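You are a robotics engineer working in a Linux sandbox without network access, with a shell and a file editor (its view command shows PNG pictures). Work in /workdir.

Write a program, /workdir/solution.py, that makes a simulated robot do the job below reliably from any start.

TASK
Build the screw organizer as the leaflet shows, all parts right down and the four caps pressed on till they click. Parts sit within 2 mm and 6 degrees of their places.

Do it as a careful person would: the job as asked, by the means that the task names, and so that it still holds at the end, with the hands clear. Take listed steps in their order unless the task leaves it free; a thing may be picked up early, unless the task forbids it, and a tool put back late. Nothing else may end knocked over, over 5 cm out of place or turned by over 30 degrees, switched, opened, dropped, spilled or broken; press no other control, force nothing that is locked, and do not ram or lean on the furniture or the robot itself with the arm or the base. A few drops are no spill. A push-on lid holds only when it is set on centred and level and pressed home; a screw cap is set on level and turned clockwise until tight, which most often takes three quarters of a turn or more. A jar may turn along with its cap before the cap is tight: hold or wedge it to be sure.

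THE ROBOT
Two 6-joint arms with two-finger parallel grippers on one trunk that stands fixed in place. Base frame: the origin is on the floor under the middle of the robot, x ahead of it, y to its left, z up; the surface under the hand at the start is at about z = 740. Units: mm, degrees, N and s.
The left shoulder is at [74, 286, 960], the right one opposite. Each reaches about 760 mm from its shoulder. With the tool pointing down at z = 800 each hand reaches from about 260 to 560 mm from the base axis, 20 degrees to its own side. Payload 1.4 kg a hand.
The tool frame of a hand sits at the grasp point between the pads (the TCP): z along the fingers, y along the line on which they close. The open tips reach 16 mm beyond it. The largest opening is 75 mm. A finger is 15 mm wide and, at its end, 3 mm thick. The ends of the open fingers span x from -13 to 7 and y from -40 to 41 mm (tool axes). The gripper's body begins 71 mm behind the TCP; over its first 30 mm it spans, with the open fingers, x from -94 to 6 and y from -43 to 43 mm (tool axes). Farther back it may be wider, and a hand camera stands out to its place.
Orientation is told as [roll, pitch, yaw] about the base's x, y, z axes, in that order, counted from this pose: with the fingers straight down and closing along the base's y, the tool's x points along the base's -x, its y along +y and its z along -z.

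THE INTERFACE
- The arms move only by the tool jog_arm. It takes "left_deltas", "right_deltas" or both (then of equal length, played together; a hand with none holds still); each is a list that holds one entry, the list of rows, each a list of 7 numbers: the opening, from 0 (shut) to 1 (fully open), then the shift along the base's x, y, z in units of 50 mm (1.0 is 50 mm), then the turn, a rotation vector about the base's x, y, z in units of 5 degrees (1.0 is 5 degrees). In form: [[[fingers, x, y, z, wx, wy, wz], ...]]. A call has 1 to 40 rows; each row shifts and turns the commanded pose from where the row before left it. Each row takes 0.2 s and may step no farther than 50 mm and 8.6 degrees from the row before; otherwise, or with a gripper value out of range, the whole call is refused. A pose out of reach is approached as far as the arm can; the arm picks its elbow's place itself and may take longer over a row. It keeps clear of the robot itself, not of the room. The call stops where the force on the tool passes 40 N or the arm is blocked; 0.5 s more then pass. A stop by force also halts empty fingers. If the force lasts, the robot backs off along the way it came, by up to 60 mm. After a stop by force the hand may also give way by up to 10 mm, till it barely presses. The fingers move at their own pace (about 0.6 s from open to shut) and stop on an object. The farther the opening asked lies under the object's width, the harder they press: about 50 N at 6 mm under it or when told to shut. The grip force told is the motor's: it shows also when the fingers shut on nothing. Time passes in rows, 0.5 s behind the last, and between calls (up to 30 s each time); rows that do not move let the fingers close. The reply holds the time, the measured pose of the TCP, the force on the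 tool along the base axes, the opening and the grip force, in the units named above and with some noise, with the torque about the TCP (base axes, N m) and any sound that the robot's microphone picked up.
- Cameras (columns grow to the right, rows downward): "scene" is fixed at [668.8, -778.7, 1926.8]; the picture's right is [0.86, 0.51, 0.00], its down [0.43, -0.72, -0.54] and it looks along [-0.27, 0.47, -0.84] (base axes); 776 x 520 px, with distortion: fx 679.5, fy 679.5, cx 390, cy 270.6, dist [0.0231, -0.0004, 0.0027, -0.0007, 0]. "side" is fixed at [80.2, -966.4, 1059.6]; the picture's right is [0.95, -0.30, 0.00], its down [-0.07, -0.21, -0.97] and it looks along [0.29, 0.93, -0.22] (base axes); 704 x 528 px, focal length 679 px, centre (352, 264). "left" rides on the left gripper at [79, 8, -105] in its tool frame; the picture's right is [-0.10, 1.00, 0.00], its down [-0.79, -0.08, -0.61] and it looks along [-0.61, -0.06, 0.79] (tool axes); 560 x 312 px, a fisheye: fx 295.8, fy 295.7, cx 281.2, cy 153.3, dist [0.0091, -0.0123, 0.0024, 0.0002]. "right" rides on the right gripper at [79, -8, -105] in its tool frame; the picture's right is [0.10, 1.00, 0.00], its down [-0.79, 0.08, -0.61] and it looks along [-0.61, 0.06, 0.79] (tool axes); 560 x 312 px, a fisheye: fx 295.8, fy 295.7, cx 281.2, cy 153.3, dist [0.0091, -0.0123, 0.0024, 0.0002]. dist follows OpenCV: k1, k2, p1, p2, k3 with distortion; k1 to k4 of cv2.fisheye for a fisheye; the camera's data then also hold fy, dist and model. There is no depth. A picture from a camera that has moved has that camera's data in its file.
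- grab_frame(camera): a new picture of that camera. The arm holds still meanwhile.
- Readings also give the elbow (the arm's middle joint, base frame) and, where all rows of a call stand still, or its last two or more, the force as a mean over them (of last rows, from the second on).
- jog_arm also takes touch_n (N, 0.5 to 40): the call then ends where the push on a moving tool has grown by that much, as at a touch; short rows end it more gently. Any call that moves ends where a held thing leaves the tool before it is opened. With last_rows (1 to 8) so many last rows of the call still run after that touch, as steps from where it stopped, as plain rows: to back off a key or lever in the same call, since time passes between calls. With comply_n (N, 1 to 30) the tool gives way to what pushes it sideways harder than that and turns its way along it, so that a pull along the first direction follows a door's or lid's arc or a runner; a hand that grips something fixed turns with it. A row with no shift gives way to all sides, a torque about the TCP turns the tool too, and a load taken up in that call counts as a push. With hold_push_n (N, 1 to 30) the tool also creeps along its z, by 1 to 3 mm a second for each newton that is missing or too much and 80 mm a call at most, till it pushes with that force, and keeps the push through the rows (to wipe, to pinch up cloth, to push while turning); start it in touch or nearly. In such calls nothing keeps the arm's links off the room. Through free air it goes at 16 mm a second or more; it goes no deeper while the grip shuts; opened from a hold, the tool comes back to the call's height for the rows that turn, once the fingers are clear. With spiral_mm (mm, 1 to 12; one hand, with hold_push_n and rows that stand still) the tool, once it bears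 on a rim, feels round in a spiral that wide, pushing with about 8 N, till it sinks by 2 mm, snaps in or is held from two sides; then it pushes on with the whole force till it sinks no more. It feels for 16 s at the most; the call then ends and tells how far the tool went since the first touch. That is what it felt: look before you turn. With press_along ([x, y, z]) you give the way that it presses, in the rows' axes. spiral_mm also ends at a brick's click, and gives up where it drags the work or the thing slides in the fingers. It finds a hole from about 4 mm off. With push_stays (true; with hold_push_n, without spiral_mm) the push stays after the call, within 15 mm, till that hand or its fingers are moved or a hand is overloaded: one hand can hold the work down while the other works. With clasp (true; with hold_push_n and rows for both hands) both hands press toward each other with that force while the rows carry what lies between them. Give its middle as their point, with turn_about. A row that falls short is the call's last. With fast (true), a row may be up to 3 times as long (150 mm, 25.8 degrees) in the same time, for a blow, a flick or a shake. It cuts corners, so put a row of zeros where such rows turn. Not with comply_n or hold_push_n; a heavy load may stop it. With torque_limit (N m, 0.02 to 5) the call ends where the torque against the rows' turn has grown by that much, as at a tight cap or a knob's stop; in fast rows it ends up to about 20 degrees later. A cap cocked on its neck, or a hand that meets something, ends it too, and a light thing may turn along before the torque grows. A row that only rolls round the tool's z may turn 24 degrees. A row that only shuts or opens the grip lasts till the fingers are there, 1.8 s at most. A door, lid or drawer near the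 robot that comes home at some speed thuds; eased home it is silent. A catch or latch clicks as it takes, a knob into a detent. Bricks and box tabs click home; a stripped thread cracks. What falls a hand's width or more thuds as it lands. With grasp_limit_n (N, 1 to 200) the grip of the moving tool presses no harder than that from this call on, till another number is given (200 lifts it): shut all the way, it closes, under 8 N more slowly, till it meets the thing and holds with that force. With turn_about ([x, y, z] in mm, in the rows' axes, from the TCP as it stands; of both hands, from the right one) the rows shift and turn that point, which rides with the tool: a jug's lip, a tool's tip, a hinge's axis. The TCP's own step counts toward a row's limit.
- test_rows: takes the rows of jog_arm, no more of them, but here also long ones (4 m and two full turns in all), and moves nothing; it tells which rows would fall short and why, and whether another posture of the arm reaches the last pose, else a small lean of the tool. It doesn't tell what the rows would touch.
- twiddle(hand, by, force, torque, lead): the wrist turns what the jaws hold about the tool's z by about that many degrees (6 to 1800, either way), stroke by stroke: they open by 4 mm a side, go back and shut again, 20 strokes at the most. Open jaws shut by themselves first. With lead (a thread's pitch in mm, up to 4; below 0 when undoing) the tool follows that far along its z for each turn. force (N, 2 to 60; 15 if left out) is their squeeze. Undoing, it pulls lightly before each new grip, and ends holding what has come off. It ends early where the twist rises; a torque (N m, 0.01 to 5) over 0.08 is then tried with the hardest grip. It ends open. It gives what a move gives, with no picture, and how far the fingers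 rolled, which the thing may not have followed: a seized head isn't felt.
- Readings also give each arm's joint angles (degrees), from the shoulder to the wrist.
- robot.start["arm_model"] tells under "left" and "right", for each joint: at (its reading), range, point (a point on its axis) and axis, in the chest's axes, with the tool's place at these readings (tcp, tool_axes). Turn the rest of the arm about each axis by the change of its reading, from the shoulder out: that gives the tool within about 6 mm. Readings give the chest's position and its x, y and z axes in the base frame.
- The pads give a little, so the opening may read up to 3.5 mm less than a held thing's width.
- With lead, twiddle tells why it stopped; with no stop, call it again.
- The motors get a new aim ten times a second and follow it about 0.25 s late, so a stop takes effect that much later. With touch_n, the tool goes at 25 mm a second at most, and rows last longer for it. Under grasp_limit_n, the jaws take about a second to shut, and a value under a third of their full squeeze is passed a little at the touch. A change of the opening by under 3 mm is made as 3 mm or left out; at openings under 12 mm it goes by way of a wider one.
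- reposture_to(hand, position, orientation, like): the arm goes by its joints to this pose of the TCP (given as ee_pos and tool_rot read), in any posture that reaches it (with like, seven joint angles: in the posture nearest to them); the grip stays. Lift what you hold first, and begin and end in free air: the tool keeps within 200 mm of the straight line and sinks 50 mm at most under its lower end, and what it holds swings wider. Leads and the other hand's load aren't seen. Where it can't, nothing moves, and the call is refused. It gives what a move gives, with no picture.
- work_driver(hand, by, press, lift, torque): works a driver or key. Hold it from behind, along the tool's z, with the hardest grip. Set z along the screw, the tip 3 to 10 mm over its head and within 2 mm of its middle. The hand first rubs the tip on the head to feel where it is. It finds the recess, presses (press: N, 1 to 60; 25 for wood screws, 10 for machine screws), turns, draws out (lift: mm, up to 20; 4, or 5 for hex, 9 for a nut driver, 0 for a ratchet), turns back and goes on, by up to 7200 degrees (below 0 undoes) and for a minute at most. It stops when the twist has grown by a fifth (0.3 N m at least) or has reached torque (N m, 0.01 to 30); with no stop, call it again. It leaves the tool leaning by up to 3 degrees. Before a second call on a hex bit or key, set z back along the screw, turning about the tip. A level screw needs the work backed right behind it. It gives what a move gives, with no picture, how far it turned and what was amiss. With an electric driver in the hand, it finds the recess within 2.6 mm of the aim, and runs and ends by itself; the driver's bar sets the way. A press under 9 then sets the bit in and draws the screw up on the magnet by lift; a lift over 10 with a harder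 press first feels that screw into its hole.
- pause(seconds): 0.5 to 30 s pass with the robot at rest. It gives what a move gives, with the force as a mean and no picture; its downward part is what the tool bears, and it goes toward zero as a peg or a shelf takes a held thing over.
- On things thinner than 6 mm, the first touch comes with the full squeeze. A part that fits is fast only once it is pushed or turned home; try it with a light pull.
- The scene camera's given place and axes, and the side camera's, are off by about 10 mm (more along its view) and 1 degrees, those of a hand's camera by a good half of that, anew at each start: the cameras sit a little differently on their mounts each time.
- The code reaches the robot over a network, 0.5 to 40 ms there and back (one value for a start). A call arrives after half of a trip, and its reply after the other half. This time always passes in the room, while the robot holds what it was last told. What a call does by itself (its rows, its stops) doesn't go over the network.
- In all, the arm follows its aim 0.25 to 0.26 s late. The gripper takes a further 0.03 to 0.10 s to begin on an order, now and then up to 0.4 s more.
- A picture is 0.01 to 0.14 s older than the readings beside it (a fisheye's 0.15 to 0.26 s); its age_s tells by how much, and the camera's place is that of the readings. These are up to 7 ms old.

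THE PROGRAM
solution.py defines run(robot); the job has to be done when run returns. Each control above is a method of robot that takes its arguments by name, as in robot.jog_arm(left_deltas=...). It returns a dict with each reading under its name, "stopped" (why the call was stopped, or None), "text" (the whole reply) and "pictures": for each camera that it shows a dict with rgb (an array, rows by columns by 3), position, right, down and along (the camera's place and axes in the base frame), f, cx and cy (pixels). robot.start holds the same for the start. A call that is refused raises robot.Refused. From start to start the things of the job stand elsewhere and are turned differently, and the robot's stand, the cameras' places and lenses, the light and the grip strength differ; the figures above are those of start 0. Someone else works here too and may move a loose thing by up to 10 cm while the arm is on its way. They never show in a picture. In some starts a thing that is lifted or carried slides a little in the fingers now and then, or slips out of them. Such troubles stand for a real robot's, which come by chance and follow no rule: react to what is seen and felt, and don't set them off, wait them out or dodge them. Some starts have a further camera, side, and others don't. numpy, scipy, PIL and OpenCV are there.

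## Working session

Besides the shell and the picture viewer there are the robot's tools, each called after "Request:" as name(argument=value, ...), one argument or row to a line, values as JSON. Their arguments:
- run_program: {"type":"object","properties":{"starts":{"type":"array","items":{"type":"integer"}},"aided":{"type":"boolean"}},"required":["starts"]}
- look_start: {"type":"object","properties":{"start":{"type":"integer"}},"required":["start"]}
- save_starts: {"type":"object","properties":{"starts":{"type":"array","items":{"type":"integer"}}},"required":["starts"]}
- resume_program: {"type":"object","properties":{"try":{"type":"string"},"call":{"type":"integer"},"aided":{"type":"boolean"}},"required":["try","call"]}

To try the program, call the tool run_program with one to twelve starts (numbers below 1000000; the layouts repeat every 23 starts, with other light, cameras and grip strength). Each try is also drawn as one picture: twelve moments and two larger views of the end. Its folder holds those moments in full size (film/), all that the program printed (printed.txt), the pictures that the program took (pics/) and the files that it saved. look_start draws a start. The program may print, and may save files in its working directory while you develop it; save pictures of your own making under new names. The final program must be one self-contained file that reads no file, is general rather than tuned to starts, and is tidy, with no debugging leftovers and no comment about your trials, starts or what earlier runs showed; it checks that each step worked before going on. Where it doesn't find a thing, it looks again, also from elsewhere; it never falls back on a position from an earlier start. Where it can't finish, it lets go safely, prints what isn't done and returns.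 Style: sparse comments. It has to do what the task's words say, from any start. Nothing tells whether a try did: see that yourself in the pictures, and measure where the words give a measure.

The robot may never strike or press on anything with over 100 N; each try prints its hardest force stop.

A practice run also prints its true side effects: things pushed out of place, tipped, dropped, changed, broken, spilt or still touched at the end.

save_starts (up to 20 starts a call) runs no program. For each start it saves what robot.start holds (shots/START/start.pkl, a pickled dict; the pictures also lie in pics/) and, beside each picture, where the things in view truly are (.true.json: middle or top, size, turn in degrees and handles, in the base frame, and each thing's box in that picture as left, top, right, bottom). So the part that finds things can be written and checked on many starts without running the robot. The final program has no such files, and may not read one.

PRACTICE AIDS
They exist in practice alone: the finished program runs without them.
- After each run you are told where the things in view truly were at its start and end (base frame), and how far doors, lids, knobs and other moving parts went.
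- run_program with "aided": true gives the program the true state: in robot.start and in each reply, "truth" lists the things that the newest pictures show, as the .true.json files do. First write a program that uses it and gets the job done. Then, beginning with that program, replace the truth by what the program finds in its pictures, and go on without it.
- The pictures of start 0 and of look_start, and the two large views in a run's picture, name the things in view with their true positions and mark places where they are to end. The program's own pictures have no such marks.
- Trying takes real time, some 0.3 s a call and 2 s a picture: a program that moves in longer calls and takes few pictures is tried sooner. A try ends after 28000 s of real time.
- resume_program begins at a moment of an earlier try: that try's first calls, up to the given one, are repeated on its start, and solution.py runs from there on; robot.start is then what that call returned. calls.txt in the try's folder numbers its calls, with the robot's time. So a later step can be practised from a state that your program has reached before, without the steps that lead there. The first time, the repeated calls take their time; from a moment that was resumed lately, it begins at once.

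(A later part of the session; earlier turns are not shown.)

```bash
cd /workdir; cat src/d_arm.py src/e_scene.py
```

```text
# ---------------------------------------------------------------- arm kinematics

SHOULDER, UPPER, FORE, KINK, WRIST = 20.0, 264.0, 252.2, 13.76 * DEG, 74.0
TCP_IN_WRIST = np.array([44.0, 0, 166.2])
TABLE_HEIGHT = 740


class Chain:
    """Six joints: swing, shoulder, elbow, wrist pitch, wrist lean and tool roll (radians, robot's base frame)."""

    def __init__(self, model, chest, side):
        self.root = np.array([*np.add(model['point'][0], chest)[:2], model['point'][1][2] + chest[2]])
        self.sign, self.zero = np.array([side, 1, 1, 1, side, side]), np.array([0, 0, 0, 0, 90, 0])
        ends = (np.delete(np.array(model['range']), 2, 0).T - self.zero) * self.sign * DEG
        self.low, self.high = ends.min(0), ends.max(0)
        self.low[4], self.high[4] = -84 * DEG, 84 * DEG

    def links(self, q, stretch=np.zeros(6)):
        """Frames of the upper arm, the forearm, the wrist and the tool."""
        a, b, c, d, e, f = np.moveaxis(np.asarray(q) / DEG, -1, 0)
        upper = pose(self.root) @ turn(Z, a) @ shift(X, SHOULDER + stretch[..., 0]) @ turn(Y, b)
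        fore = upper @ shift(Z, UPPER + stretch[..., 1]) @ turn(Y, c - KINK / DEG)
        wrist = fore @ shift(Z, FORE + stretch[..., 2]) @ turn(Y, d + KINK / DEG) @ pose(WRIST * Z + stretch[..., 3:])
        return upper, fore, wrist, wrist @ turn(X, e) @ turn(Z, f) @ pose(TCP_IN_WRIST)

    def tool(self, q):
        return self.links(q)[3]

    def solve(self, T, least_bend=0):
        """Joint angles for tool poses; one that needs a straighter elbow is drawn in toward the shoulder."""
        R = T[..., :3, :3]
        w = T[..., :3, 3] - R @ TCP_IN_WRIST - self.root
        swing = np.arctan2(w[..., 1], w[..., 0])
        c, s = np.cos(swing)[..., None], np.sin(swing)[..., None]
        out, across, up = c * R[..., 0, :] + s * R[..., 1, :], c * R[..., 1, :] - s * R[..., 0, :], R[..., 2, :]
        pitch = np.arctan2(out[..., 2], up[..., 2]) % (2 * np.pi)
        r, z = norm(w[..., :2]) - SHOULDER - WRIST * np.sin(pitch), w[..., 2] - WRIST * np.cos(pitch)
        bend = np.arccos(np.clip((r * r + z * z - UPPER ** 2 - FORE ** 2) / (2 * UPPER * FORE), -1, np.cos(least_bend)))
        shoulder = np.arctan2(r, z) - np.arctan2(FORE * np.sin(bend), UPPER + FORE * np.cos(bend))
        return np.stack([swing, shoulder, bend + KINK, pitch - shoulder - bend - KINK,
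                         -np.arcsin(np.clip(across[..., 2], -1, 1)), np.arctan2(across[..., 0], across[..., 1])], -1)

    def room(self, q):
        """Degrees left to the nearest joint limit or to a nearly straight elbow."""
        return np.minimum(np.minimum(q - self.low, self.high - q).min(-1), (q[..., 2] - KINK - 10 * DEG) / 2) / DEG

    @staticmethod
    def load(q):
        """About what gravity puts on each joint, in N m."""
        pitch = q[..., 1:4].sum(-1)
        wrist = np.sin(pitch) * (1.05 + 0.71 * np.cos(q[..., 4]))
        elbow = wrist + 5.7 * np.sin(q[..., 1] + q[..., 2] - KINK)
        none = np.zeros_like(pitch)
        return np.stack([none, elbow + 9.45 * np.sin(q[..., 1]), elbow, wrist, 0.71 * np.sin(q[..., 4]) * np.cos(pitch), none], -1)


def read_pose(reply, hand):
    T = pose(reply[hand + '_ee_pos'])
    T[:3, :3] = Rotation.from_euler('xyz', reply[hand + '_tool_rot'], degrees=True).as_matrix() * [-1, 1, -1]
    return T


class Calibration:
    """A Kalman filter for all that sets the true arm off from its readings, fed by its own camera.

    The rows of x: the stand, joint zeros, sag, play taken up by gravity, link lengths, the camera's mount,
    and joint errors that hold only near the present posture.
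    """

    def __init__(self, chain, mount):
        self.chain, self.nominal_mount = chain, mount
        self.kit = pose([450, 0, TABLE_HEIGHT])
        lengths, angles = np.ones(6), np.full(6, DEG)
        both = np.r_[lengths[:3], angles[:3]]
        self.x = np.array([both * [0, 0, 0, 0, -.6, 0], 0 * angles, angles * [0, .055, .025, .08, .02, 0],
                           angles * [0, 0, 0, .16, .14, 0], 0 * lengths, 0 * both, 0 * angles])
        self.sd = np.array([both * [20, 20, 3, .4, .6, 1.2], angles * [.01, .7, .7, 2.2, 2.2, 2.6],
                            angles * [0, .03, .03, .08, .06, 0], angles * [0, 0, 0, .08, .08, 0], lengths,
                            both * [6, 6, 7, .6, .6, .7], angles * [.04, .03, .03, .08, .1, .06]])
        self.P = np.diag(self.sd.ravel() ** 2)

    def _offsets(self, q, x):
        load = self.chain.load(q)
        return x[..., 1, :] + x[..., 2, :] * load + x[..., 3, :] * np.tanh(5 * load) + x[..., 6, :]

    def _stand(self, x):
        root = pose(self.chain.root)
        return inv(self.kit) @ nudge(root, x[..., 0, :]) @ inv(root)

    def links(self, q, x=None):
        x = self.x if x is None else x
        stand = self._stand(x)
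        return [stand @ T for T in self.chain.links(q + self._offsets(q, x), x[..., 4, :])]

    def tool(self, q):
        return self.links(q)[3]

    def mount(self, x=None):
        return nudge(self.nominal_mount, (self.x if x is None else x)[..., 5, :])

    def rough(self, T, least_bend=0):
        """Joint angles for tool poses, good to a millimetre or two."""
        q = self.chain.solve(inv(self._stand(self.x)) @ T, least_bend)
        return q - self._offsets(q, self.x)

    def solve(self, T):
        aim, q = T, self.rough(T)
        for _ in range(3):
            aim = nudge(aim, gap(T, self.tool(q)))
            q = self.rough(aim)
        return q

    def predict(self, measure):
        """A pose as a function of the state: its value, covariance and Jacobian."""
        steps = np.maximum(self.sd.ravel(), 1e-6) * 1e-3
        poses = measure(self.x + np.vstack([0 * steps, np.diag(steps)]).reshape(-1, *self.x.shape))
        J = (gap(poses[1:], poses[0]) / steps[:, None]).T
        cov = J @ self.P @ J.T
        return poses[0], cov + np.diag(np.diag(cov)) * 0.05 ** 2 + spread(0.12, 0.02), J

    def update(self, T, cov, J, fit):
        pull = np.linalg.inv(cov)
        gain = self.P @ J.T @ pull
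        self.x = self.x + (gain @ gap(fit.T, T)).reshape(self.x.shape)
        self.P = self.P - gain @ (cov - fit.cov) @ gain.T
        self.P = (self.P + self.P.T) / 2

    def slide(self, offset):
        self.kit = self.kit @ offset
        self.P = self.P + np.diag((self.sd * np.r_[0.1, [0.02] * 5, 1][:, None]).ravel() ** 2)

    def drift(self, travel):
        keep = np.ones_like(self.x)
        keep[6] = 0.9 * np.exp(-abs(travel) / (8 * DEG))
        self.x = self.x * keep
        keep = keep.ravel()
        self.P = self.P * np.outer(keep, keep) + np.diag((1 - keep ** 2 + 0.002 ** 2) * self.sd.ravel() ** 2)


# ---------------------------------------------------------------- driving one arm

PLAY = np.array([.18, .07, .035, .05, .1, .08]) * DEG
FRICTION = np.array([.34, .18, .9, .75, .75, .7]) * DEG
FRICTION_PER_LOAD = np.array([0, .115, 0, 0, 0, 0]) * DEG
BIAS = np.array([0, -.17, -.14, 0, 0, 0]) * DEG
BIAS_PER_LOAD = np.array([0, 0, 0, 0, -.5, 0]) * DEG
LAG = np.array([.06, .06, .06, .18, .14, .14])
PULSE_YIELD = np.array([.4, .55, .55, .5, .55, .5])
PULSE_SCATTER = np.array([.1, .22, .22, .07, .06, .06]) * DEG
STIFFNESS = np.array([80, 80, 80, 10, 10, 10])
SHOULDER_JOINT = np.eye(6)[1]
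ROW_S, ROW_MM, ROW_DEG = 0.2, 48, 8.3


class Arm:
    """Joint-space control through jog_arm.

    read is what the motors tell, q the links' angles behind the play, and aim what was commanded. To move a
    joint, its aim is set past its friction; at rest the aim lies where friction holds the joint fast.
    """

    def __init__(self, robot, hand):
        start = robot.start
        self.robot, self.hand, self.side = robot, hand, 1 if hand == 'left' else -1
        self.chain = Chain(start['arm_model'][hand], start['chest position'], -self.side)
        self.lens = View(start['pictures'][hand])
        self.model = Calibration(self.chain, inv(read_pose(start, hand)) @ self.lens.told)
        self.read = self._motors(start)
        self.q, self.aim = self.read.copy(), self.read.copy()
        self.bias, self.friction = self.unhindered = BIAS, FRICTION
        self.opening = self.asked = min(start[hand + '_opening'], FULL_OPEN)
        self.part = self.grip = self.planned = self.width = self.other = None
        self.clicks = self.misses = 0

    @property
    def tool(self):
        return self.model.tool(self.q)

    @property
    def gape(self):
        return max(self.opening, self.asked)

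    def bodies(self, q=None):
        links = self.model.links(self.q if q is None else q)
        return gripper(links[3], self.opening, FINGER_SEEN) + [Body(s, T) for s, T in zip(LINKS, links)]

    def points(self, q, opening):
        """Points on the fingers, on the rest of the hand with the wrist, and on the arm, at postures q."""
        upper, fore, wrist, tool = self.model.links(q)
        return (move(tool, finger_points(opening)),
                np.concatenate([move(tool, PALM.skin(12)), move(wrist, LINKS[2].skin(24))], -2),
                np.concatenate([move(upper, LINKS[0].skin(36)), move(fore, LINKS[1].skin(36))], -2))

    def _motors(self, reply):
        """The motors' angles that agree best with the rounded pose and joint readings."""
        T = read_pose(reply, self.hand)
        q = self.chain.solve(T)
        joints = (np.delete(reply[self.hand + '_joint angles'], 2) - self.chain.zero) * self.chain.sign * DEG
        J = slopes(lambda q: gap(self.chain.tool(q), T) / np.repeat([1, DEG], 3), q) * DEG
        return q + np.linalg.solve(J.T @ J + np.eye(6), np.clip(joints - q, -0.3 * DEG, 0.3 * DEG))

    def take(self, read, path=()):
        """Takes a new reading, reached by way of the given motor angles."""
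        before = self.q
        for row in [*path, read]:
            self.q = np.clip(self.q, row - PLAY, row + PLAY)
        self.read = read
        if len(path):
            self.model.drift(self.q - before)
        if self.part is not None:
            self.part.T = self.tool @ self.grip

    def _lead(self, q, way):
        """How far the aim lies from the motors' angles q while they move that way, or rest (way 0)."""
        load = self.chain.load(q)
        return self.bias + BIAS_PER_LOAD * load + way * (self.friction + FRICTION_PER_LOAD * abs(load))

    def _learn(self, missing, way, rate):
        missing = np.clip(missing, -0.6 * DEG, 0.6 * DEG) * rate
        self.bias = np.clip(self.bias + 0.7 * missing, BIAS - DEG, BIAS + DEG)
        self.friction = np.clip(self.friction + 0.3 * missing * way, 0.65 * FRICTION - 0.1 * DEG, FRICTION + 0.4 * DEG)

    def send(self, aims):
        """Commands a list of joint aims, one to a row, splitting rows that are too long. Gives the new reading."""
        rows, last = [], self.aim
        for aim in np.clip(aims, self.chain.low + 0.01, self.chain.high - 0.01):
            mm, degrees = apart(self.chain.tool(aim), self.chain.tool(last))
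            n = int(max(mm / ROW_MM, degrees / ROW_DEG)) + 1
            rows += list(last + np.outer(np.arange(1, n + 1) / n, aim - last))
            last = aim
        for k in range(0, len(rows), 40):
            poses = self.chain.tool(np.array([self.aim] + rows[k:k + 40]))
            steps = gap(poses[1:], poses[:-1]) / np.repeat([50, 5 * DEG], 3)
            deltas = [[[float(self.asked / FULL_OPEN), *step] for step in steps.tolist()]]
            reply = self.robot.jog_arm(**{self.hand + '_deltas': deltas})
            self.aim = rows[k:k + 40][-1]
            self.clicks += 'snap' in reply['text'] or 'click' in reply['text']
            for arm in (self, self.other):
                arm.opening = reply[arm.hand + '_opening']
            self.other.take(self.other._motors(reply))
            self.force = np.array(reply.get(self.hand + '_mean force', reply[self.hand + '_ft_force']))
            extra = [l for l in reply['text'].split('\n') if not l.startswith(('left_', 'right_', 'chest', 'time_s')) and 'joints allow' not in l]
            if extra: note('TEXT', self.hand, extra)
            if reply['stopped'] or 'short by' in reply['text']:
                self.aim = self._motors(reply)
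                self.take(self.aim, [self.aim])
                raise Trouble(f'the {self.hand} arm was stopped: {reply["stopped"] or "out of reach"}')
        return self._motors(reply)

    def follow(self, path, free=True):
        """Moves the links along joint angles, one to a row. Unless free, the tool may meet something."""
        path = np.where(abs(np.asarray(path) - self.q).max(0) < 0.1 * DEG, self.q, path)
        steps = np.diff(np.vstack([self.q, path]), axis=0)
        ways = np.array(list(itertools.accumulate(np.sign(steps.round(7)), lambda old, new: np.where(new, new, old))))
        motors = np.where(ways, path + ways * PLAY, self.read)
        aims = motors + self._lead(path, ways) + LAG / ROW_S * np.vstack([steps[1:] + steps[:-1], 0 * steps[:1]]) / 2
        far = (abs(motors - self.read).max(0) > 0.6 * DEG) & free
        read = self.send([*aims, aims[-1], aims[-1]] + [motors[-1] + self._lead(path[-1], 0)] * free)
        self._learn(far * (motors[-1] - read), ways[-1], 0.45)
        self.take(read, np.where(far, motors + read - motors[-1], read))

    def travel(self, waypoints):
        """A smooth move through joint waypoints."""
        dense = interpolate([self.q, *waypoints], 1.0)
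        tool = self.chain.tool(dense)
        mm, degrees = apart(tool[1:], tool[:-1])
        rows = np.r_[0, np.cumsum(np.max([mm / 40, degrees / 7.5, abs(np.diff(dense, axis=0)).max(1) / (9 * DEG)], 0))]
        self.bias, self.friction = self.unhindered
        self.follow(resample(dense, rows, ease(int(rows[-1] + 2.5)) * rows[-1]))
        note('    travel', self.hand, (self.q - dense[-1]) / DEG, self.bias / DEG)
        if abs(self.q - dense[-1]).max() > 3 * DEG:
            raise Trouble(f'the {self.hand} arm was held up')
        self.unhindered = self.bias, self.friction

    def line(self, T, speed=50, free=True):
        """A straight move of the tool to the pose T; tells whether it got there."""
        d = gap(T, self.tool)
        n = int(max(norm(d[:3]) / speed, norm(d[3:]) / DEG / 15) / ROW_S + 2.5)
        self.bias, self.friction = self.unhindered
        self.follow(self.model.solve(nudge(self.tool, np.outer(ease(n), d))), free)
        if free: note('    line', self.hand, gap(self.tool, T)[:3])
        return apart(self.tool, T)[0] < 9

    def pulse(self, step):
        """A small step of some joints, by a short push past their friction."""
        way, before = np.sign(step), self.read
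        wanted = np.where(way, self.q + step + way * PLAY - before, 0)
        push = before + self._lead(before, way) + wanted / PULSE_YIELD
        read = self.send([push, push, before + wanted + self._lead(before, 0)])
        stuck = (read - before) * way < 0.03 * DEG
        self._learn(abs(way) * (wanted + before - read) / PULSE_YIELD + stuck * way * 0.15 * DEG, way, 0.55)
        self.take(read, [read])

    def trim(self, errors, tries=8):
        """Small steps of as few joints as will do, until all errors(tool pose) are under 1."""
        for _ in range(tries):
            error = errors(self.tool)
            if abs(error).max() < 1:
                return True
            A, options = slopes(lambda q: errors(self.model.tool(q)), self.q), []
            for use in grid(*[(0, 1)] * 6)[1:]:
                step = -np.linalg.solve((A * use).T @ (A * use) + np.eye(6) / DEG ** 2, (A * use).T @ error)
                scatter = norm(A.T) * use * (PULSE_SCATTER + 0.2 * abs(step))
                options.append((norm(A @ step + error) ** 2 + scatter @ scatter, step))
            step = min(options, key=lambda option: option[0])[1]
            if abs(step).max() > 0.9 * DEG:
                self.follow(self.q + np.outer(ease(3), step))
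            else:
                self.pulse(step)
            note('   trim', error, step / DEG)
        return abs(errors(self.tool)).max() < 1

    def reach(self, T, speed=50, within=1.0):
        """A straight move that ends within so many millimetres and degrees."""
        def errors(tool):
            return gap(tool, T) / np.repeat([within, within * DEG], 3)

        arrived = apart(self.tool, T)[0] < 4 or self.line(T, speed)
        if not arrived or not self.trim(errors, 4) and apart(self.tool, T)[0] > within + 3:
            raise Trouble(f'the {self.hand} hand has met something')

    def dip(self, angle, free):
        """Lowers or raises the tool by the shoulder alone, while friction holds all other joints still."""
        self.follow(self.q + np.outer(ease(5), angle * SHOULDER_JOINT), free)

    def press(self, force, point, rows=3):
        """Pushes with a force through a point, by setting the aim as far off as the joints' springs need."""
        local = move(inv(self.tool), point)
        give = slopes(lambda q: move(self.model.tool(q), local[None])[:, 0], self.q).T @ force / 1000 / STIFFNESS
        aim = self.read + give + self._lead(self.read, np.clip(give / (0.5 * DEG), -1, 1))
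        self.take(self.send([*(self.aim + np.outer(np.arange(1, rows + 1) / rows, aim - self.aim)), aim, aim]))

    def rest(self, rows=1):
        aim = self.read + self._lead(self.read, 0)
        self.take(self.send(self.aim + np.outer(np.arange(1, rows + 1) / rows, aim - self.aim)))

    def set_fingers(self, opening):
        self.asked = float(np.clip(opening, 0, FULL_OPEN))
        self.take(self.send([self.aim] * 2))


def slopes(function, q):
    values = function(q + np.vstack([np.zeros(6), np.eye(6) * 1e-4]))
    return (values[1:] - values[0]).T / 1e-4


def ease(n):
    """Fractions of a move at the ends of n rows, slow at the start and slower at the end."""
    speed = np.minimum(np.minimum((np.arange(n) + 1) / 2, (np.arange(n, 0, -1) - 0.4) / 2.6), 1)
    return np.cumsum(speed) / speed.sum()


def resample(path, marks, at):
    return np.stack([np.interp(at, marks, column) for column in np.transpose(path)], 1)


def interpolate(waypoints, degrees):
    lengths = abs(np.diff(waypoints, axis=0)).max(1) / DEG + 1e-6
    marks = np.r_[0, np.cumsum(lengths)]
    return resample(waypoints, marks, np.union1d(np.arange(0, marks[-1], degrees), marks))


# ---------------------------------------------------------------- what is where

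def match_kit(view, bodies, yaws, reach):
    """Slides a drawing of the kit over the picture as laid onto the table. Gives the score and the kit's offset."""
    step, weights, start = 5, np.array([3, 2, 0.6]), view.T
    sizes = np.array([135, 435])
    best = -1, np.eye(4)
    for yaw in yaws:
        view.T = turn(Z, -yaw) @ start
        xs, ys = (np.arange(-n, n + 1, step) for n in sizes)
        material = Hits(bodies, view.eye, unit(grid(xs, ys, [20]) - view.eye)).material
        drawing = np.float32(LIT[np.where(material == UNKNOWN, TABLE, material)] * weights).reshape(len(xs), -1, 3)
        xs, ys = (np.arange(-n, n + 1, step) for n in sizes + reach)
        pixels = view.project(grid(xs, ys, [20]))
        seen = view.shows(pixels) & (Hits(view.blockers, view.eye, unit(grid(xs, ys, [20]) - view.eye)).body < 0)
        laid = np.clip(view.tint(pixels), -1.2, 1.2) * weights
        laid, seen = np.float32(laid * seen[:, None]).reshape(len(xs), -1, 3), np.float32(seen).reshape(len(xs), -1)

        def total(a, b):
            return cv2.matchTemplate(a, np.ascontiguousarray(b), cv2.TM_CCORR)

        ones = np.ones(drawing.shape[:2], np.float32)
        n = total(seen, ones) + 1
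        a = np.stack([total(np.ascontiguousarray(laid[..., c]), ones) for c in range(3)], -1)
        b = np.stack([total(seen, drawing[..., c]) for c in range(3)], -1)
        score = (total(laid, drawing) - (a * b).sum(-1) / n) / np.sqrt(
            (total((laid ** 2).sum(-1), ones) - (a * a).sum(-1) / n + 50)
            * (total(seen, (drawing ** 2).sum(-1)) - (b * b).sum(-1) / n + 50))
        i, j = np.unravel_index(score.argmax(), score.shape)
        if score[i, j] > best[0]:
            best = score[i, j], turn(Z, yaw) @ pose([i * step - reach, j * step - reach, 0])
    view.T = start
    return best


class Trouble(Exception):
    """A step did not work."""


class Scene:
    """The arms, the parts and the cameras, all placed in the kit's frame."""

    def __init__(self, robot):
        self.robot = robot
        self.arms = [Arm(robot, hand) for hand in ('left', 'right')]
        self.arms[0].other, self.arms[1].other = self.arms[::-1]
        self.parts = [Part(kind, T) for kind in ORDER for T in kind.stock or [None] * len(kind.sites)]
        self.mounts, self.placed_at, self.slid = {}, {}, np.eye(4)

    @property
    def kit(self):
        return self.arms[0].model.kit

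    def bodies(self, *but):
        return KIT + [p for p in self.parts if p.T is not None and p not in but]

    def _landmarks(self):
        """What a camera is placed by, and what may hide it."""
        loose = [p for p in self.parts if p.T is not None and not (p.home or p.kind.stock and p.certain and not p.fails)]
        return self.bodies(*loose), loose

    def _grab(self, name):
        view = View(self.robot.grab_frame(camera=name)['pictures'][name])
        view.name = name
        return view

    def _put(self, view, T):
        view.T = T
        view.blockers = self.arms[0].bodies() + self.arms[1].bodies()

    def find_kit(self):
        """Finds the kit in the fixed cameras' pictures, and those cameras by the kit."""
        marks, _ = self._landmarks()
        for name in ('scene', 'side'):
            if name not in self.robot.start['pictures'] or name in self.mounts:
                continue
            view = self._grab(name)
            self._put(view, inv(self.kit) @ view.told)
            score, offset = match_kit(view, marks, range(-30, 31, 5), 80 if self.mounts else 350)
            view.T = inv(offset) @ view.T
            view.tune(marks)
            L = lever(np.zeros(3), view.eye)
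            cov = L @ spread(6, (1, 1, 2.5)) @ L.T + spread((10, 10, 15), 0.05)
            if fit_camera(view, view.T, cov, marks, [], (14, 6, 3, 2), 600).quality > 0.42 and score > 0.4:
                if not self.mounts:
                    self.arms[0].model.kit = self.arms[1].model.kit = self.kit @ offset
                self.mounts[name] = view.T
        return bool(self.mounts)

    def follow_kit(self):
        """Looks whether the kit has slid on the table, and if so tells all places anew."""
        (name, mount), (marks, loose) = next(iter(self.mounts.items())), self._landmarks()
        view, = self.shoot(name)
        L, ends = lever(np.zeros(3), view.eye), grid(span(115), span(415), [0])
        cov = L @ spread((4, 4, 0.05), (0.01, 0.01, 0.6)) @ L.T + spread(0.01, 0.001)
        fit = fit_camera(view, mount, cov, marks, loose, (6, 3, 2))
        if fit.quality < 0.55:
            view.T = mount
            start = inv(match_kit(view, marks, range(-15, 16, 3), 110)[1]) @ mount
            fit = max(fit, fit_camera(view, start, cov * 2, marks, loose, (10, 5, 3, 2), 300), key=lambda fit: fit.score)
        d = gap(mount @ inv(fit.T), np.eye(4)) * [1, 1, 0, 0, 0, 1]
        offset = pose(d[:3], d[3:])
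        note('kit', d / np.repeat([1, DEG], 3), 'q %.2f n %d' % (fit.quality, fit.count))
        if fit.quality > 0.42 and norm(move(offset, ends) - ends).max() > 2:
            note('KIT SLID')
            self.mounts = {name: inv(offset) @ T for name, T in self.mounts.items()}
            self.slid, self.placed_at = self.slid @ offset, {}
            for part in self.parts:
                if part.T is not None and lowest(part.solid, part.T) < MAT_Z / 2:
                    part.T, part.views = inv(offset) @ part.T, []
            for arm in self.arms:
                arm.model.slide(offset)
                arm.take(arm.read)

    def shoot(self, *cameras):
        """New pictures from hands or named fixed cameras, each with its camera placed."""
        views = [self._grab(getattr(camera, 'hand', camera)) for camera in cameras]
        for camera, view in zip(cameras, views):
            if isinstance(camera, Arm):
                self._place(camera, view)
            else:
                self._put(view, self.mounts[camera])
                view.tune(self.bodies())
        return views

    def _place(self, arm, view):
        model, (marks, loose) = arm.model, self._landmarks()
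        moved = abs(arm.read - self.placed_at.get(arm, np.inf)).max() > 0.01 * DEG
        view.T = arm.tool @ model.mount()
        if moved and arm.part is None:
            self._fit_fingers(arm, view)
        T, cov, J = model.predict(lambda x: model.links(arm.q, x)[3] @ model.mount(x))
        self._put(view, T)
        view.tune(marks + loose)
        doubt = view.doubt(cov)
        starts = [(T, doubt)]
        if doubt > 10:
            starts += [(inv(match_kit(view, marks, range(-6, 7, 3), 60)[1]) @ T, 8), (T, doubt / 2)]
        view.fit = max((fit_camera(view, T, cov, marks, loose, *stages_for(pixels), start) for start, pixels in starts),
                       key=lambda fit: fit.score)
        view.placed = view.fit.quality > 0.45 and view.fit.count > 20 * min(doubt, 10)
        if view.placed:
            view.T, view.cov = view.fit.T, view.fit.cov
            if moved:
                model.update(T, cov, J, view.fit)
            note('    cam', arm.hand, gap(view.T, T) / np.repeat([1, DEG], 3), 'q %.2f n %d' % (view.fit.quality, view.fit.count))
            self.placed_at[arm] = arm.read
            arm.take(arm.read)
            view.tune(marks + loose)
        else:
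            note('    cam LOST', arm.hand, 'q %.2f n %d' % (view.fit.quality, view.fit.count))
            view.T, view.cov = T, cov

    def _fit_fingers(self, arm, view):
        """Refines the camera's place on the hand by the fingers' outline."""
        T, cov, J = arm.model.predict(lambda x: view.T @ inv(arm.model.mount(x)))
        doubt = np.sqrt(np.trace(cov[:3, :3])) * 1.5
        if doubt > 0.6 and abs(arm.opening - arm.asked) < 2:
            cov = cov + spread(0.5, 0.3)
            fit = fit_bodies(lambda T: gripper(T, min(arm.asked, 74.4), FINGER_SEEN)[:2], T, cov, [view], self.bodies(),
                             *stages_for(doubt + 1))
            if fit.quality > 0.5:
                arm.model.update(T, cov, J, fit)
```

```bash
cd /workdir; cat src/j_look.py src/k_handle.py src/m_insert.py
```

```text
# ---------------------------------------------------------------- looking round

class Looker:
    """Takes the hand cameras to where they see what is not yet known well enough."""

    SPOTS = grid(np.arange(-190, 191, 31.6), np.arange(-420, 421, 30), [25])

    def __init__(self, scene, mover):
        self.scene, self.mover = scene, mover

    def _clear(self, arm, cameras, points):
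        """For each camera pose, how well it shows each point: 0 if out of view or behind the hand."""
        lens = arm.lens
        pixels = grid(*[np.arange(4, n, 8) for n in lens.size[::-1]])[:, ::-1]
        lens.T = shift(Z, 1000) @ arm.model.mount()
        mask = Hits(gripper(shift(Z, 1000), arm.opening, FINGER_SEEN), lens.eye, lens.rays(pixels)).body < 0
        mask = cv2.erode(np.float32(mask).reshape(-1, len(range(4, lens.size[0], 8))), np.ones((3, 3)))
        pixels = lens.project(points, cameras)
        sharp = np.minimum(300 / norm(points - cameras[:, None, :3, 3]), 1.1) ** 2
        return sample(mask, pixels / 8 - 0.5) * lens.shows(pixels, 15) * sharp

    def _shown(self, arm, cameras):
        shown = self._clear(arm, cameras, self.SPOTS)
        for row, eye in zip(shown, cameras[:, :3, 3]):
            row *= Hits(self.scene.bodies(), eye, unit(self.SPOTS - eye)).depth > norm(self.SPOTS - eye) - 15
        return shown

    def sweep(self, arm, need, count):
        """Pictures that cover the arm's side of the table; need tells how much each spot still wants one."""
        views, own = [], np.clip(self.SPOTS[:, 1] * arm.side / 100 + 0.8, 0.1, 1)
        for _ in range(count):
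            want = need * own
            options = [self.mover.vantages(arm, self.SPOTS[k], (230, 400), (40, 90), lambda q, cameras: RANDOM.random(len(q)), 10)
                       for k in RANDOM.choice(len(want), 5, p=want ** 2 / (want @ want))]
            q, cameras = (np.concatenate(column) for column in zip(*options))
            if not len(q):
                continue
            shown = self._shown(arm, cameras)
            kit = self._clear(arm, cameras, grid((-100, 0, 100), np.arange(-350, 351, 70), [20])).sum(1)
            k = np.argmax(shown @ want * np.minimum(kit / 8, 1) / (4 + norm(q - arm.q)))
            self.mover.go(arm, q[k])
            view, = self.scene.shoot(arm)
            note('sweep', arm.hand, q[k] / DEG, 'err', (arm.q - q[k]) / DEG, 'q %.2f n %d' % (view.fit.quality, view.fit.count), view.placed)
            if view.placed:
                views.append(view)
                need *= 1 - 0.6 * shown[k]
                arm.asked = 0
        return views

    def find_missing(self, count=3):
        """Sweeps the table until every part is found."""
        scene, views, need = self.scene, [], np.ones(len(self.SPOTS))
        for _ in range(4):
            for arm in scene.arms:
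                if arm.part is None:
                    views += self.sweep(arm, need, count)
                    self.mover.park(arm)
            views += scene.shoot(*scene.mounts)
            for material in (WALNUT, CHERRY, PINE):
                missing = [part for part in scene.parts if part.T is None and part.kind.material == material]
                if missing:
                    search(scene, views, missing, self.mover.room())
            for part in scene.parts:
                if part.T is not None and not part.certain:
                    self.inspect(part)
            if all(part.T is not None for part in scene.parts):
                return
            count = 2

    def close_up(self, part, earlier):
        """A picture of a part from nearby and from a new side, by whichever free hand gets the better one."""
        spot, options = move(part.T, part.solid.centre), []
        points = move(part.T, part.solid.patches(30)[0])
        sides = unit(np.array([view.eye for view in earlier if view.fisheye] + [spot + Z]) - spot)

        def cost(q, cameras):
            to = cameras[:, :3, 3] - spot
            return norm(to) / 120 + 2 * (unit(to) @ sides.T).max(1) ** 3

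        for arm in self.scene.arms:
            if arm.part is None:
                q, cameras = self.mover.vantages(arm, spot, (170 + part.solid.radius / 2, 380), (25, 75), cost, 25,
                                                 np.vstack(self.mover.cloud(arm.other, parked(arm.other))))
                for posture, price, eye in zip(q, cost(q, cameras), cameras[:, :3, 3]):
                    hits = Hits(self.scene.bodies(part), eye, unit(points - eye))
                    options.append((price + 4 * np.mean(hits.depth < norm(points - eye) - 2), arm, posture))
        if not options:
            return []
        _, arm, posture = min(options, key=lambda option: option[0])
        self.mover.go(arm, posture)
        return [view for view in self.scene.shoot(arm) if view.placed]

    def inspect(self, part):
        """Looks closer until it is clear how a part lies; forgets it if it is not there."""
        fresh = []
        for _ in range(4):
            fresh += self.close_up(part, fresh + part.views[:1])
            if not fresh:
                continue
            views, others, kind = seeing(fresh + part.views, part.kind, part.T), self.scene.bodies(part), part.kind
            evidence = Evidence(views, others, kind.material)
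            T, _ = climb(lambda poses: evidence.over(kind.solid, poses), guesses(kind, part.T[:3, 3], 8), 4, 12)
            fit = max((identify(kind, U, views, others, self.mover.room(part)) for U in (part.T, T)), key=lambda fit: fit.score)
            part.settle(fit, views)
            note('inspect', kind.name, fit.T[:3, 3], 'q %.2f n %d lead %.0f' % (fit.quality, fit.count, fit.lead))
            if part.certain:
                return
        if not fresh or fit.quality < 0.4:
            part.T = None


# ---------------------------------------------------------------- taking, passing and letting go

GIVE = 4


def upward(tool):
    """The most upward way in the plane of the pads."""
    return unit(Z - tool[:3, 1] * tool[2, 1])


def squared(grip, planned):
    """A part's pose in the tool frame as the pads allow it: slid and turned between them, but not leaning."""
    return nudge(np.eye(4), gap(grip @ inv(planned), np.eye(4)) * [1, 0, 1, 0, 1, 0]) @ planned


def refit(solid, T, pivot, cov, views, others, tries=1):
    """Fits a part whose doubt is told about a pivot pose, with a wider doubt if the first fit is poor."""
    local, best = inv(pivot) @ T, None
    near = min(norm(T[:3, 3] - view.eye) / view.f[0] for view in views)
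    for scale in 9 ** np.arange(tries):
        mm = np.sqrt(scale * (np.diag(cov)[:3].max() + np.diag(cov)[3:].max() * solid.radius ** 2))
        fit = fit_bodies(lambda U: [Body(solid, U @ local)], pivot, cov * scale, views, others, *stages_for(0.7 * mm / near))
        fit.T = fit.T @ local
        if best is None or fit.score > best.score + 0.05 * best.count:
            best = fit
        if best.quality > 0.6:
            break
    return best


class Handler:
    """Picks parts up, passes them from hand to hand and lets them go."""

    def __init__(self, scene, mover):
        self.scene, self.mover = scene, mover

    def sight(self, arm, part, mm, degrees):
        """Refines a resting part's pose by the hand's own camera."""
        views, lean = self.scene.shoot(arm), 0.6 if levelled(part.T, 5) is not None else degrees
        fit = refit(part.solid, part.T, part.T, spread((mm, mm, 0.5), (lean, lean, degrees)), views, self.scene.bodies(part), 2)
        note('  sight', gap(fit.T, part.T) / np.repeat([1, DEG], 3), 'q %.2f n %d' % (fit.quality, fit.count))
        if fit.quality > 0.45:
            part.T = fit.T
        elif fit.count > 20:
            part.certain = False
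            raise Trouble(f'the {part.kind.name} is not where it was')

    def regrip(self, arm, views, mm, degrees):
        """Refines how the part lies between the pads; it may also have swung round between them."""
        part, others = arm.part, self.scene.bodies(arm.part)
        T, cov = arm.tool @ squared(arm.grip, arm.planned), spread((mm, 0.4, mm), (0.5, degrees, 0.5), arm.tool)
        fit = refit(part.solid, T, arm.tool, cov, views, others, 3)
        for angle in (-15, 15, -30, 30) * bool(fit.quality < 0.55):
            swung = refit(part.solid, nudge(T, np.r_[0, 0, 0, arm.tool[:3, 1] * angle * DEG]), arm.tool, 4 * cov, views, others, 2)
            fit = swung if swung.score > fit.score + 0.1 * fit.count else fit
        note('  regrip', gap(inv(arm.tool) @ fit.T, arm.grip) / np.repeat([1, DEG], 3), 'q %.2f n %d' % (fit.quality, fit.count), 'grip', gap(inv(arm.tool) @ fit.T, arm.planned) / np.repeat([1, DEG], 3))
        if fit.quality > 0.4:
            arm.grip, part.T = inv(arm.tool) @ fit.T, fit.T

    def close(self, hold, part, seen):
        """Shuts the fingers on a part seen at a pose; the pads square it up."""
        arm, planned = hold.arm, inv(hold.G)
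        grip = squared(inv(arm.tool) @ seen, planned)
        arm.set_fingers(0)
        note('  closed', arm.opening, hold.width, gap(grip, planned) / np.repeat([1, DEG], 3))
        if not hold.width - GIVE < arm.opening < hold.width + 2:
            arm.set_fingers(opened(hold.width))
            part.certain = False
            raise Trouble(f'the fingers did not close on the {part.kind.name}')
        arm.part, arm.grip, arm.width, arm.planned, arm.misses, part.held = part, grip, hold.width, planned, 0, True
        arm.take(arm.read)

    def pick(self, hold, part, T):
        """Takes a part by a grasp told for its pose T, which may be a twin of its own or lean a little."""
        arm, before = hold.arm, part.T
        local, up = inv(part.T) @ T, upward(T @ hold.G)
        arm.asked = opened(hold.width, apart(local, part.kind.twins)[1].min())
        above = inv(part.T) @ self.mover.come(arm, T @ hold.G, up, 30)
        self.sight(arm, part, 2, 3)
        if norm(move(part.T, part.solid.corners) - move(before, part.solid.corners)).max() > 9:
            raise Trouble(f'the {part.kind.name} has shifted')
        part.certain = False
        arm.reach(part.T @ above, within=3)
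        arm.reach(shift(up, 10) @ part.T @ local @ hold.G, within=3)
        self.sight(arm, part, 0.7, 1.5)
        arm.reach(part.T @ local @ hold.G, 25)
        self.close(hold, part, part.T @ local)
        self.draw_out(arm, up)
        self.regrip(arm, self.scene.shoot(arm), 1, 2)

    def draw_out(self, arm, up):
        """Lifts a part off its place, with a light pull if it sticks."""
        start, goal = arm.tool, self.mover.clear(arm, arm.tool, up, 20)
        for pull in (5, 9, None):
            if arm.line(goal, 60) or gap(arm.tool, start)[:3] @ up > 16:
                return
            note('  STICKS', gap(arm.tool, start)[:3], arm.force)
            if pull:
                arm.press(pull * up, arm.tool[:3, 3])
        self.open(arm)
        raise Trouble('a part does not come off its place')

    def hand_over(self, giver, taker, meetings):
        a, b, part = giver.arm, taker.arm, giver.arm.part
        b.asked = opened(taker.width)
        self.mover.park(b)
        for T in meetings:
            if self.mover.try_go(a, a.model.solve(T @ giver.G)):
                self.mover.approach(b, part.T @ taker.G @ shift(Z, -BACK_OFF))
                break
        else:
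            raise Trouble('no way to a place where the hands can meet')
        fingers = gripper(inv(a.grip), a.opening, FINGER_SEEN)[:2]
        off = np.eye(4)
        for back, mm, degrees in ((18, 2.5, 1.5), (0, 0.8, 0.7)):
            view, = self.scene.shoot(b)
            view.blockers = b.bodies()
            seen = off @ part.T
            fit = refit(part.solid, seen, seen, spread(mm, degrees), [view], [Body(f.solid, seen @ f.T) for f in fingers], 2)
            note('  meet', gap(fit.T, seen) / np.repeat([1, DEG], 3), 'q %.2f n %d' % (fit.quality, fit.count))
            if fit.quality > 0.4:
                off = fit.T @ inv(part.T)
            b.reach(off @ part.T @ taker.G @ shift(Z, -back), 30)
        self.close(taker, part, off @ part.T)
        self.open(a)
        part.held = True
        a.line(a.tool @ shift(Z, -BACK_OFF))
        self.regrip(b, self.scene.shoot(b), 1, 2)

    def open(self, arm):
        arm.rest()
        arm.part.held, arm.part.certain, arm.part = False, False, None
        arm.set_fingers(opened(arm.width))

    def put_down(self, arm, tool):
        self.mover.come(arm, tool, Z)
        arm.line(tool, 25, False)
        self.open(arm)
        self.mover.leave(arm, Z)

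    def bear_down(self, arm, part, point, forces):
        """Presses harder step by step, until a part clicks or the hand begins to slide off."""
        start, clicks = move(inv(arm.tool), point), arm.clicks
        for force in forces:
            arm.press(-force * Z, move(arm.tool, start))
            note(' BEAR', force, move(arm.tool, start) - point, arm.force, arm.clicks > clicks)
            if arm.clicks > clicks or norm((move(arm.tool, start) - point)[:2]) > 4:
                break
        arm.rest(3)
        part.clicked |= arm.clicks > clicks

    def push(self, arm, tool, part, depth, force):
        """Pushes a part down with the shut fingertips. Gives a picture of it afterwards."""
        arm.asked = 0
        self.mover.come(arm, tool, Z, 20)
        self.scene.shoot(arm)
        arm.reach(shift(Z, 5) @ tool, 30)
        arm.line(shift(Z, -depth - 1) @ tool, 25, False)
        self.bear_down(arm, part, move(arm.tool, TIP * Z), np.linspace(4, force, int(force / 6) + 1))
        self.mover.leave(arm, Z)
        return self.scene.shoot(arm)


# ---------------------------------------------------------------- setting a part in

HOVER, DIP, WALL_SLOPE = 4, 5, 11


class Insertion:
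    """Sets the part that an arm holds into a site, watched by its own camera and the other hand's."""

    def __init__(self, handler, planner, arm, site):
        self.handler, self.scene, self.mover, self.arm, self.site = handler, handler.scene, handler.mover, arm, site
        self.part, self.kind = arm.part, arm.part.kind
        reach = planner.place(arm, self.kind, site, self.mover.room(), inv(squared(arm.grip, arm.planned))[None], np.array([arm.width]))
        arm.grip, arm.planned = arm.grip @ inv(reach.twins[0]), arm.planned @ inv(reach.twins[0])
        arm.take(arm.read)
        self.release, self.lean = reach.stances[0]
        keys = move(site, self.kind.keys)
        self.mates = [p for key in keys for p in self.scene.parts
                      if p.kind is self.kind.mate and p.site is not None and norm(p.site[:2, 3] - key[:2]) < 40]
        self.first = norm(move(self.scene.kit, keys) - arm.chain.root).argmin()
        self.cameras, self.grip = [arm], arm.grip

    def goal(self, height):
        """The part's pose at a height over the site, in line with its mates as they stand."""
        T = shift(Z, height) @ self.site
        if self.mates:
            keys = move(T, self.kind.keys)
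            wanted = np.array([move(mate.T @ inv(mate.site), key) for mate, key in zip(self.mates, keys)])
            swing = np.cross(unit(keys[-1] - keys[0]), unit(wanted[-1] - wanted[0]))
            T = nudge(T, np.r_[(wanted - keys).mean(0) * [1, 1, 0], swing * Z])
        return leaned(self.kind, T, self.lean)

    def crossing(self, rim):
        """The pose at a rim and which keys pass it. A wall goes in by one corner and leans on that post for room."""
        T, keys = self.goal(self.kind.rims[rim]), self.kind.keys
        if self.kind not in WALLS:
            return T, np.ones(len(keys), bool)
        k, side = (self.first + rim) % 2, np.sign(keys[self.first, 0])
        slope = turn(Y, side * WALL_SLOPE / norm(keys[1] - keys[0]) / DEG)
        return T @ shift(X, side * (-2, 1)[rim]) @ pose(keys[k]) @ slope @ pose(-keys[k]), np.arange(2) == k

    def tool_for(self, T):
        return T @ inv(self.arm.grip)

    def drift(self):
        """How the keys move for a radian of the shoulder."""
        arm = self.arm
        return slopes(lambda q: move(arm.model.tool(q) @ arm.grip, self.kind.keys).mean(1), arm.q)[:, 1]

    def hover(self, rim, aside):
        """The tool pose from which the shoulder alone dips the keys through a rim, and the errors against it."""
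        arm, keys, way = self.arm, self.kind.keys, self.drift()
        T, passing = self.crossing(rim)
        q = arm.model.solve(self.tool_for(pose(self.site[:3, :2] @ aside) @ T))
        tool = arm.model.tool(q + SHOULDER_JOINT * HOVER / way[2])
        allowed = 0.5 * self.kind.play * np.where(passing, 1, 2.5)[:, None]

        def errors(tools):
            off = move(tools @ arm.grip, keys) - move(tool @ arm.grip, keys)
            level = (off - off[..., 2:] * way / way[2]) @ self.site[:3, :2] / allowed
            return np.concatenate([level.reshape(off.shape[:-2] + (-1,)), off[..., 2] / 2,
                                   gap(tools, tool)[..., 3:] / (1.5 * DEG)], -1)

        return tool, errors

    def offset(self, rim):
        """Where the keys that pass a rim are against it, in the site's axes."""
        T, passing = self.crossing(rim)
        return (move(self.part.T, self.kind.keys) - move(T, self.kind.keys))[passing].mean(0) @ self.site[:3, :3]

    def height(self):
        return (self.kind.foot(self.part.T) - self.kind.foot(self.site))[2, 3]

    def bundle(self, views):
        arm, mates = self.arm, self.mates
        tool = views[0].T @ inv(arm.model.mount())
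        self.part.T = tool @ arm.grip
        return Bundle([self.part] + mates, [tool[:3, 3]] + [m.kind.foot(m.site)[:3, 3] for m in mates],
                      [tool @ squared(arm.grip, arm.planned)] + [m.site for m in mates],
                      [spread((0.8, 0.6, 0.8), (0.8, 1, 0.8), tool)] + [m.kind.slack(m.site) for m in mates],
                      views, self.scene.bodies(self.part, *mates))

    def doubt(self, views, rim):
        """How loosely some views would fix the keys against their places, measured by the play."""
        bundle, total = self.bundle(views), []
        cov = bundle.foresee()
        for k, key in enumerate(move(self.part.T, self.kind.keys)):
            K = bundle.change(0, key) - (bundle.change(1 + k, key) if self.mates else 0)
            K = self.site[:3, :3].T @ K[:3] / np.r_[self.kind.play, 1][:, None]
            total.append(np.trace(K @ cov @ K.T))
        return np.sqrt(np.average(total, weights=0.15 + self.crossing(rim)[1]))

    def post_watcher(self, rim):
        """Brings the other hand's camera to where it adds most to what the own one sees."""
        arm, other = self.arm, self.arm.other
        keys = move(self.part.T, self.kind.keys)[self.crossing(rim)[1]]
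        spot, nearest = keys.mean(0), 140 + norm(keys - keys.mean(0)).max()
        q = arm.model.rough(np.array([arm.tool] + [self.tool_for(self.goal(h)) for h in (self.release, self.kind.rims[0] + 40)]))

        def aim(hand, camera, bodies):
            L = lever(spot, camera[:3, 3])
            hand.lens.T, hand.lens.cov = camera, L @ spread(0.15, 0.1) @ L.T
            hand.lens.blockers = bodies
            return hand.lens

        def cost(q, cameras):
            to = cameras[:, :3, 3] - spot
            return norm(to) / 130 + (unit(to) @ unit(own.eye - spot)) ** 2 + 1.5 * RANDOM.random(len(q))

        own, other.asked = aim(arm, arm.tool @ arm.model.mount(), arm.bodies()), 0
        busy = np.concatenate(self.mover.cloud(arm, q), 1).reshape(-1, 3)
        bands = [(3, 25), (25, 60)] if self.kind is CAP else [(12, 40), (40, 75)]
        postures, cameras = map(np.concatenate, zip(*(
            self.mover.vantages(other, spot, (nearest, 420), band, cost, 20, busy) for band in bands)))
        doubts = np.array([self.doubt([own, aim(other, camera, arm.bodies() + other.bodies(posture))], rim)
                           for posture, camera in zip(postures, cameras)])
        note('  watcher', np.sort(doubts)[::10], len(doubts), 'own', self.doubt([own], rim).round(2))
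        if any(self.mover.try_go(other, postures[k]) for k in np.argsort(doubts)[:6]):
            self.cameras = [arm, other]
        elif len(self.cameras) == 1:
            self.cameras = [arm, *self.scene.mounts]

    def measure(self, afresh=False):
        """Finds the part in the hand and its mates in new pictures; afresh, it may have slid."""
        arm, views = self.arm, self.scene.shoot(*self.cameras)
        if not any(view.placed and view.fisheye for view in views):
            raise Trouble('the kit is not where it was')
        for again in (afresh, True):
            if again:
                self.handler.regrip(arm, views, 1.5, 2.5)
            qualities = self.bundle(views).fit()
            note('   bundle', qualities, gap(inv(arm.tool) @ self.part.T @ inv(arm.planned), np.eye(4)) / np.repeat([1, DEG], 3),
                 *[gap(m.T, m.site) / np.repeat([1, DEG], 3) for m in self.mates])
            if qualities[0] > 0.45:
                arm.grip = inv(arm.tool) @ self.part.T
                break
        else:
            arm.take(arm.read)
            arm.misses += 1
            raise Trouble(f'the {self.kind.name} is not seen in the hand')
        if norm(move(arm.grip, self.kind.keys) - move(self.grip, self.kind.keys)).max() > 9:
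            raise Trouble(f'the {self.kind.name} has slid in the hand')

    def line_up(self, rim, aside):
        for look in range(5):
            tool, errors = self.hover(rim, aside)
            note('  lineup', errors(self.arm.tool))
            if look and abs(errors(self.arm.tool)).max() < 1.2:
                return
            if apart(tool, self.arm.tool)[0] > 4:
                self.arm.line(tool, 25)
            self.arm.trim(errors, 6)
            self.measure()

    def pass_rim(self, rim):
        """Dips the keys through a rim. Each miss tells where the gap is not, and so where to try next."""
        arm, play = self.arm, self.kind.play
        gaps, odds, aside = RANDOM.standard_t(3, (400, 2)) * 0.4, np.ones(400), np.zeros(2)
        for attempt in range(6):
            self.line_up(rim, aside)
            for deeper in (0, 3):
                arm.dip(-(self.offset(rim)[2] + DIP + deeper) / self.drift()[2], False)
                felt = -self.offset(rim)[2]
                self.measure()
                note(' DIP', self.kind.name, rim, attempt, 'felt %.1f seen %.1f' % (felt, -self.offset(rim)[2]), self.offset(rim), aside)
                if self.offset(rim)[2] < -2.2:
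                    return
            odds *= np.where((abs(gaps - self.offset(rim)[:2]) < 0.8 * play).all(1), 0.3, 1)
            likely = (abs(gaps[:, None] - gaps) < 0.6 * play).all(2) @ odds
            aside = gaps[likely.argmax()]
            arm.dip((HOVER - self.offset(rim)[2]) / self.drift()[2], True)
            if attempt == 2:
                self.post_watcher(rim)
                self.measure(True)
        arm.misses += 1
        for mate in self.mates:
            mate.home = False
        raise Trouble(f'the {self.kind.name} does not go in')

    def seat(self):
        """Lowers the part and presses it home."""
        arm = self.arm
        if self.kind in WALLS:
            arm.line(self.tool_for(self.goal(EARLY)), 25, False)
        if self.release:
            return
        arm.line(self.tool_for(self.goal(-1.5)), 30, False)
        if self.kind is CAP and self.mates:
            self.handler.bear_down(arm, self.part, self.part.T[:3, 3], (6, 13, 19, 24, 28))
            return
        for force in (4, 9, 15):
            arm.press(-force * Z, arm.tool[:3, 3])
            felt, f = self.height(), arm.force
            self.measure()
            note(' PRESS', force, 'felt %.1f seen %.1f' % (felt, self.height()), f, False)
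            if self.height() < 0.8:
                break
        arm.rest(3)

    def run(self):
        arm, part, clicks = self.arm, self.part, self.arm.clicks
        self.mover.come(arm, self.tool_for(self.crossing(0)[0]), Z, 12)
        for rim in range(len(self.kind.rims)):
            if not rim or self.kind in WALLS:
                self.post_watcher(rim)
                self.measure(True)
            self.pass_rim(rim)
        self.seat()
        part.site, part.clicked = self.site, arm.clicks > clicks
        self.handler.open(arm)
        self.mover.leave(arm, upward(arm.tool))
        return self.scene.shoot(*self.cameras)
```

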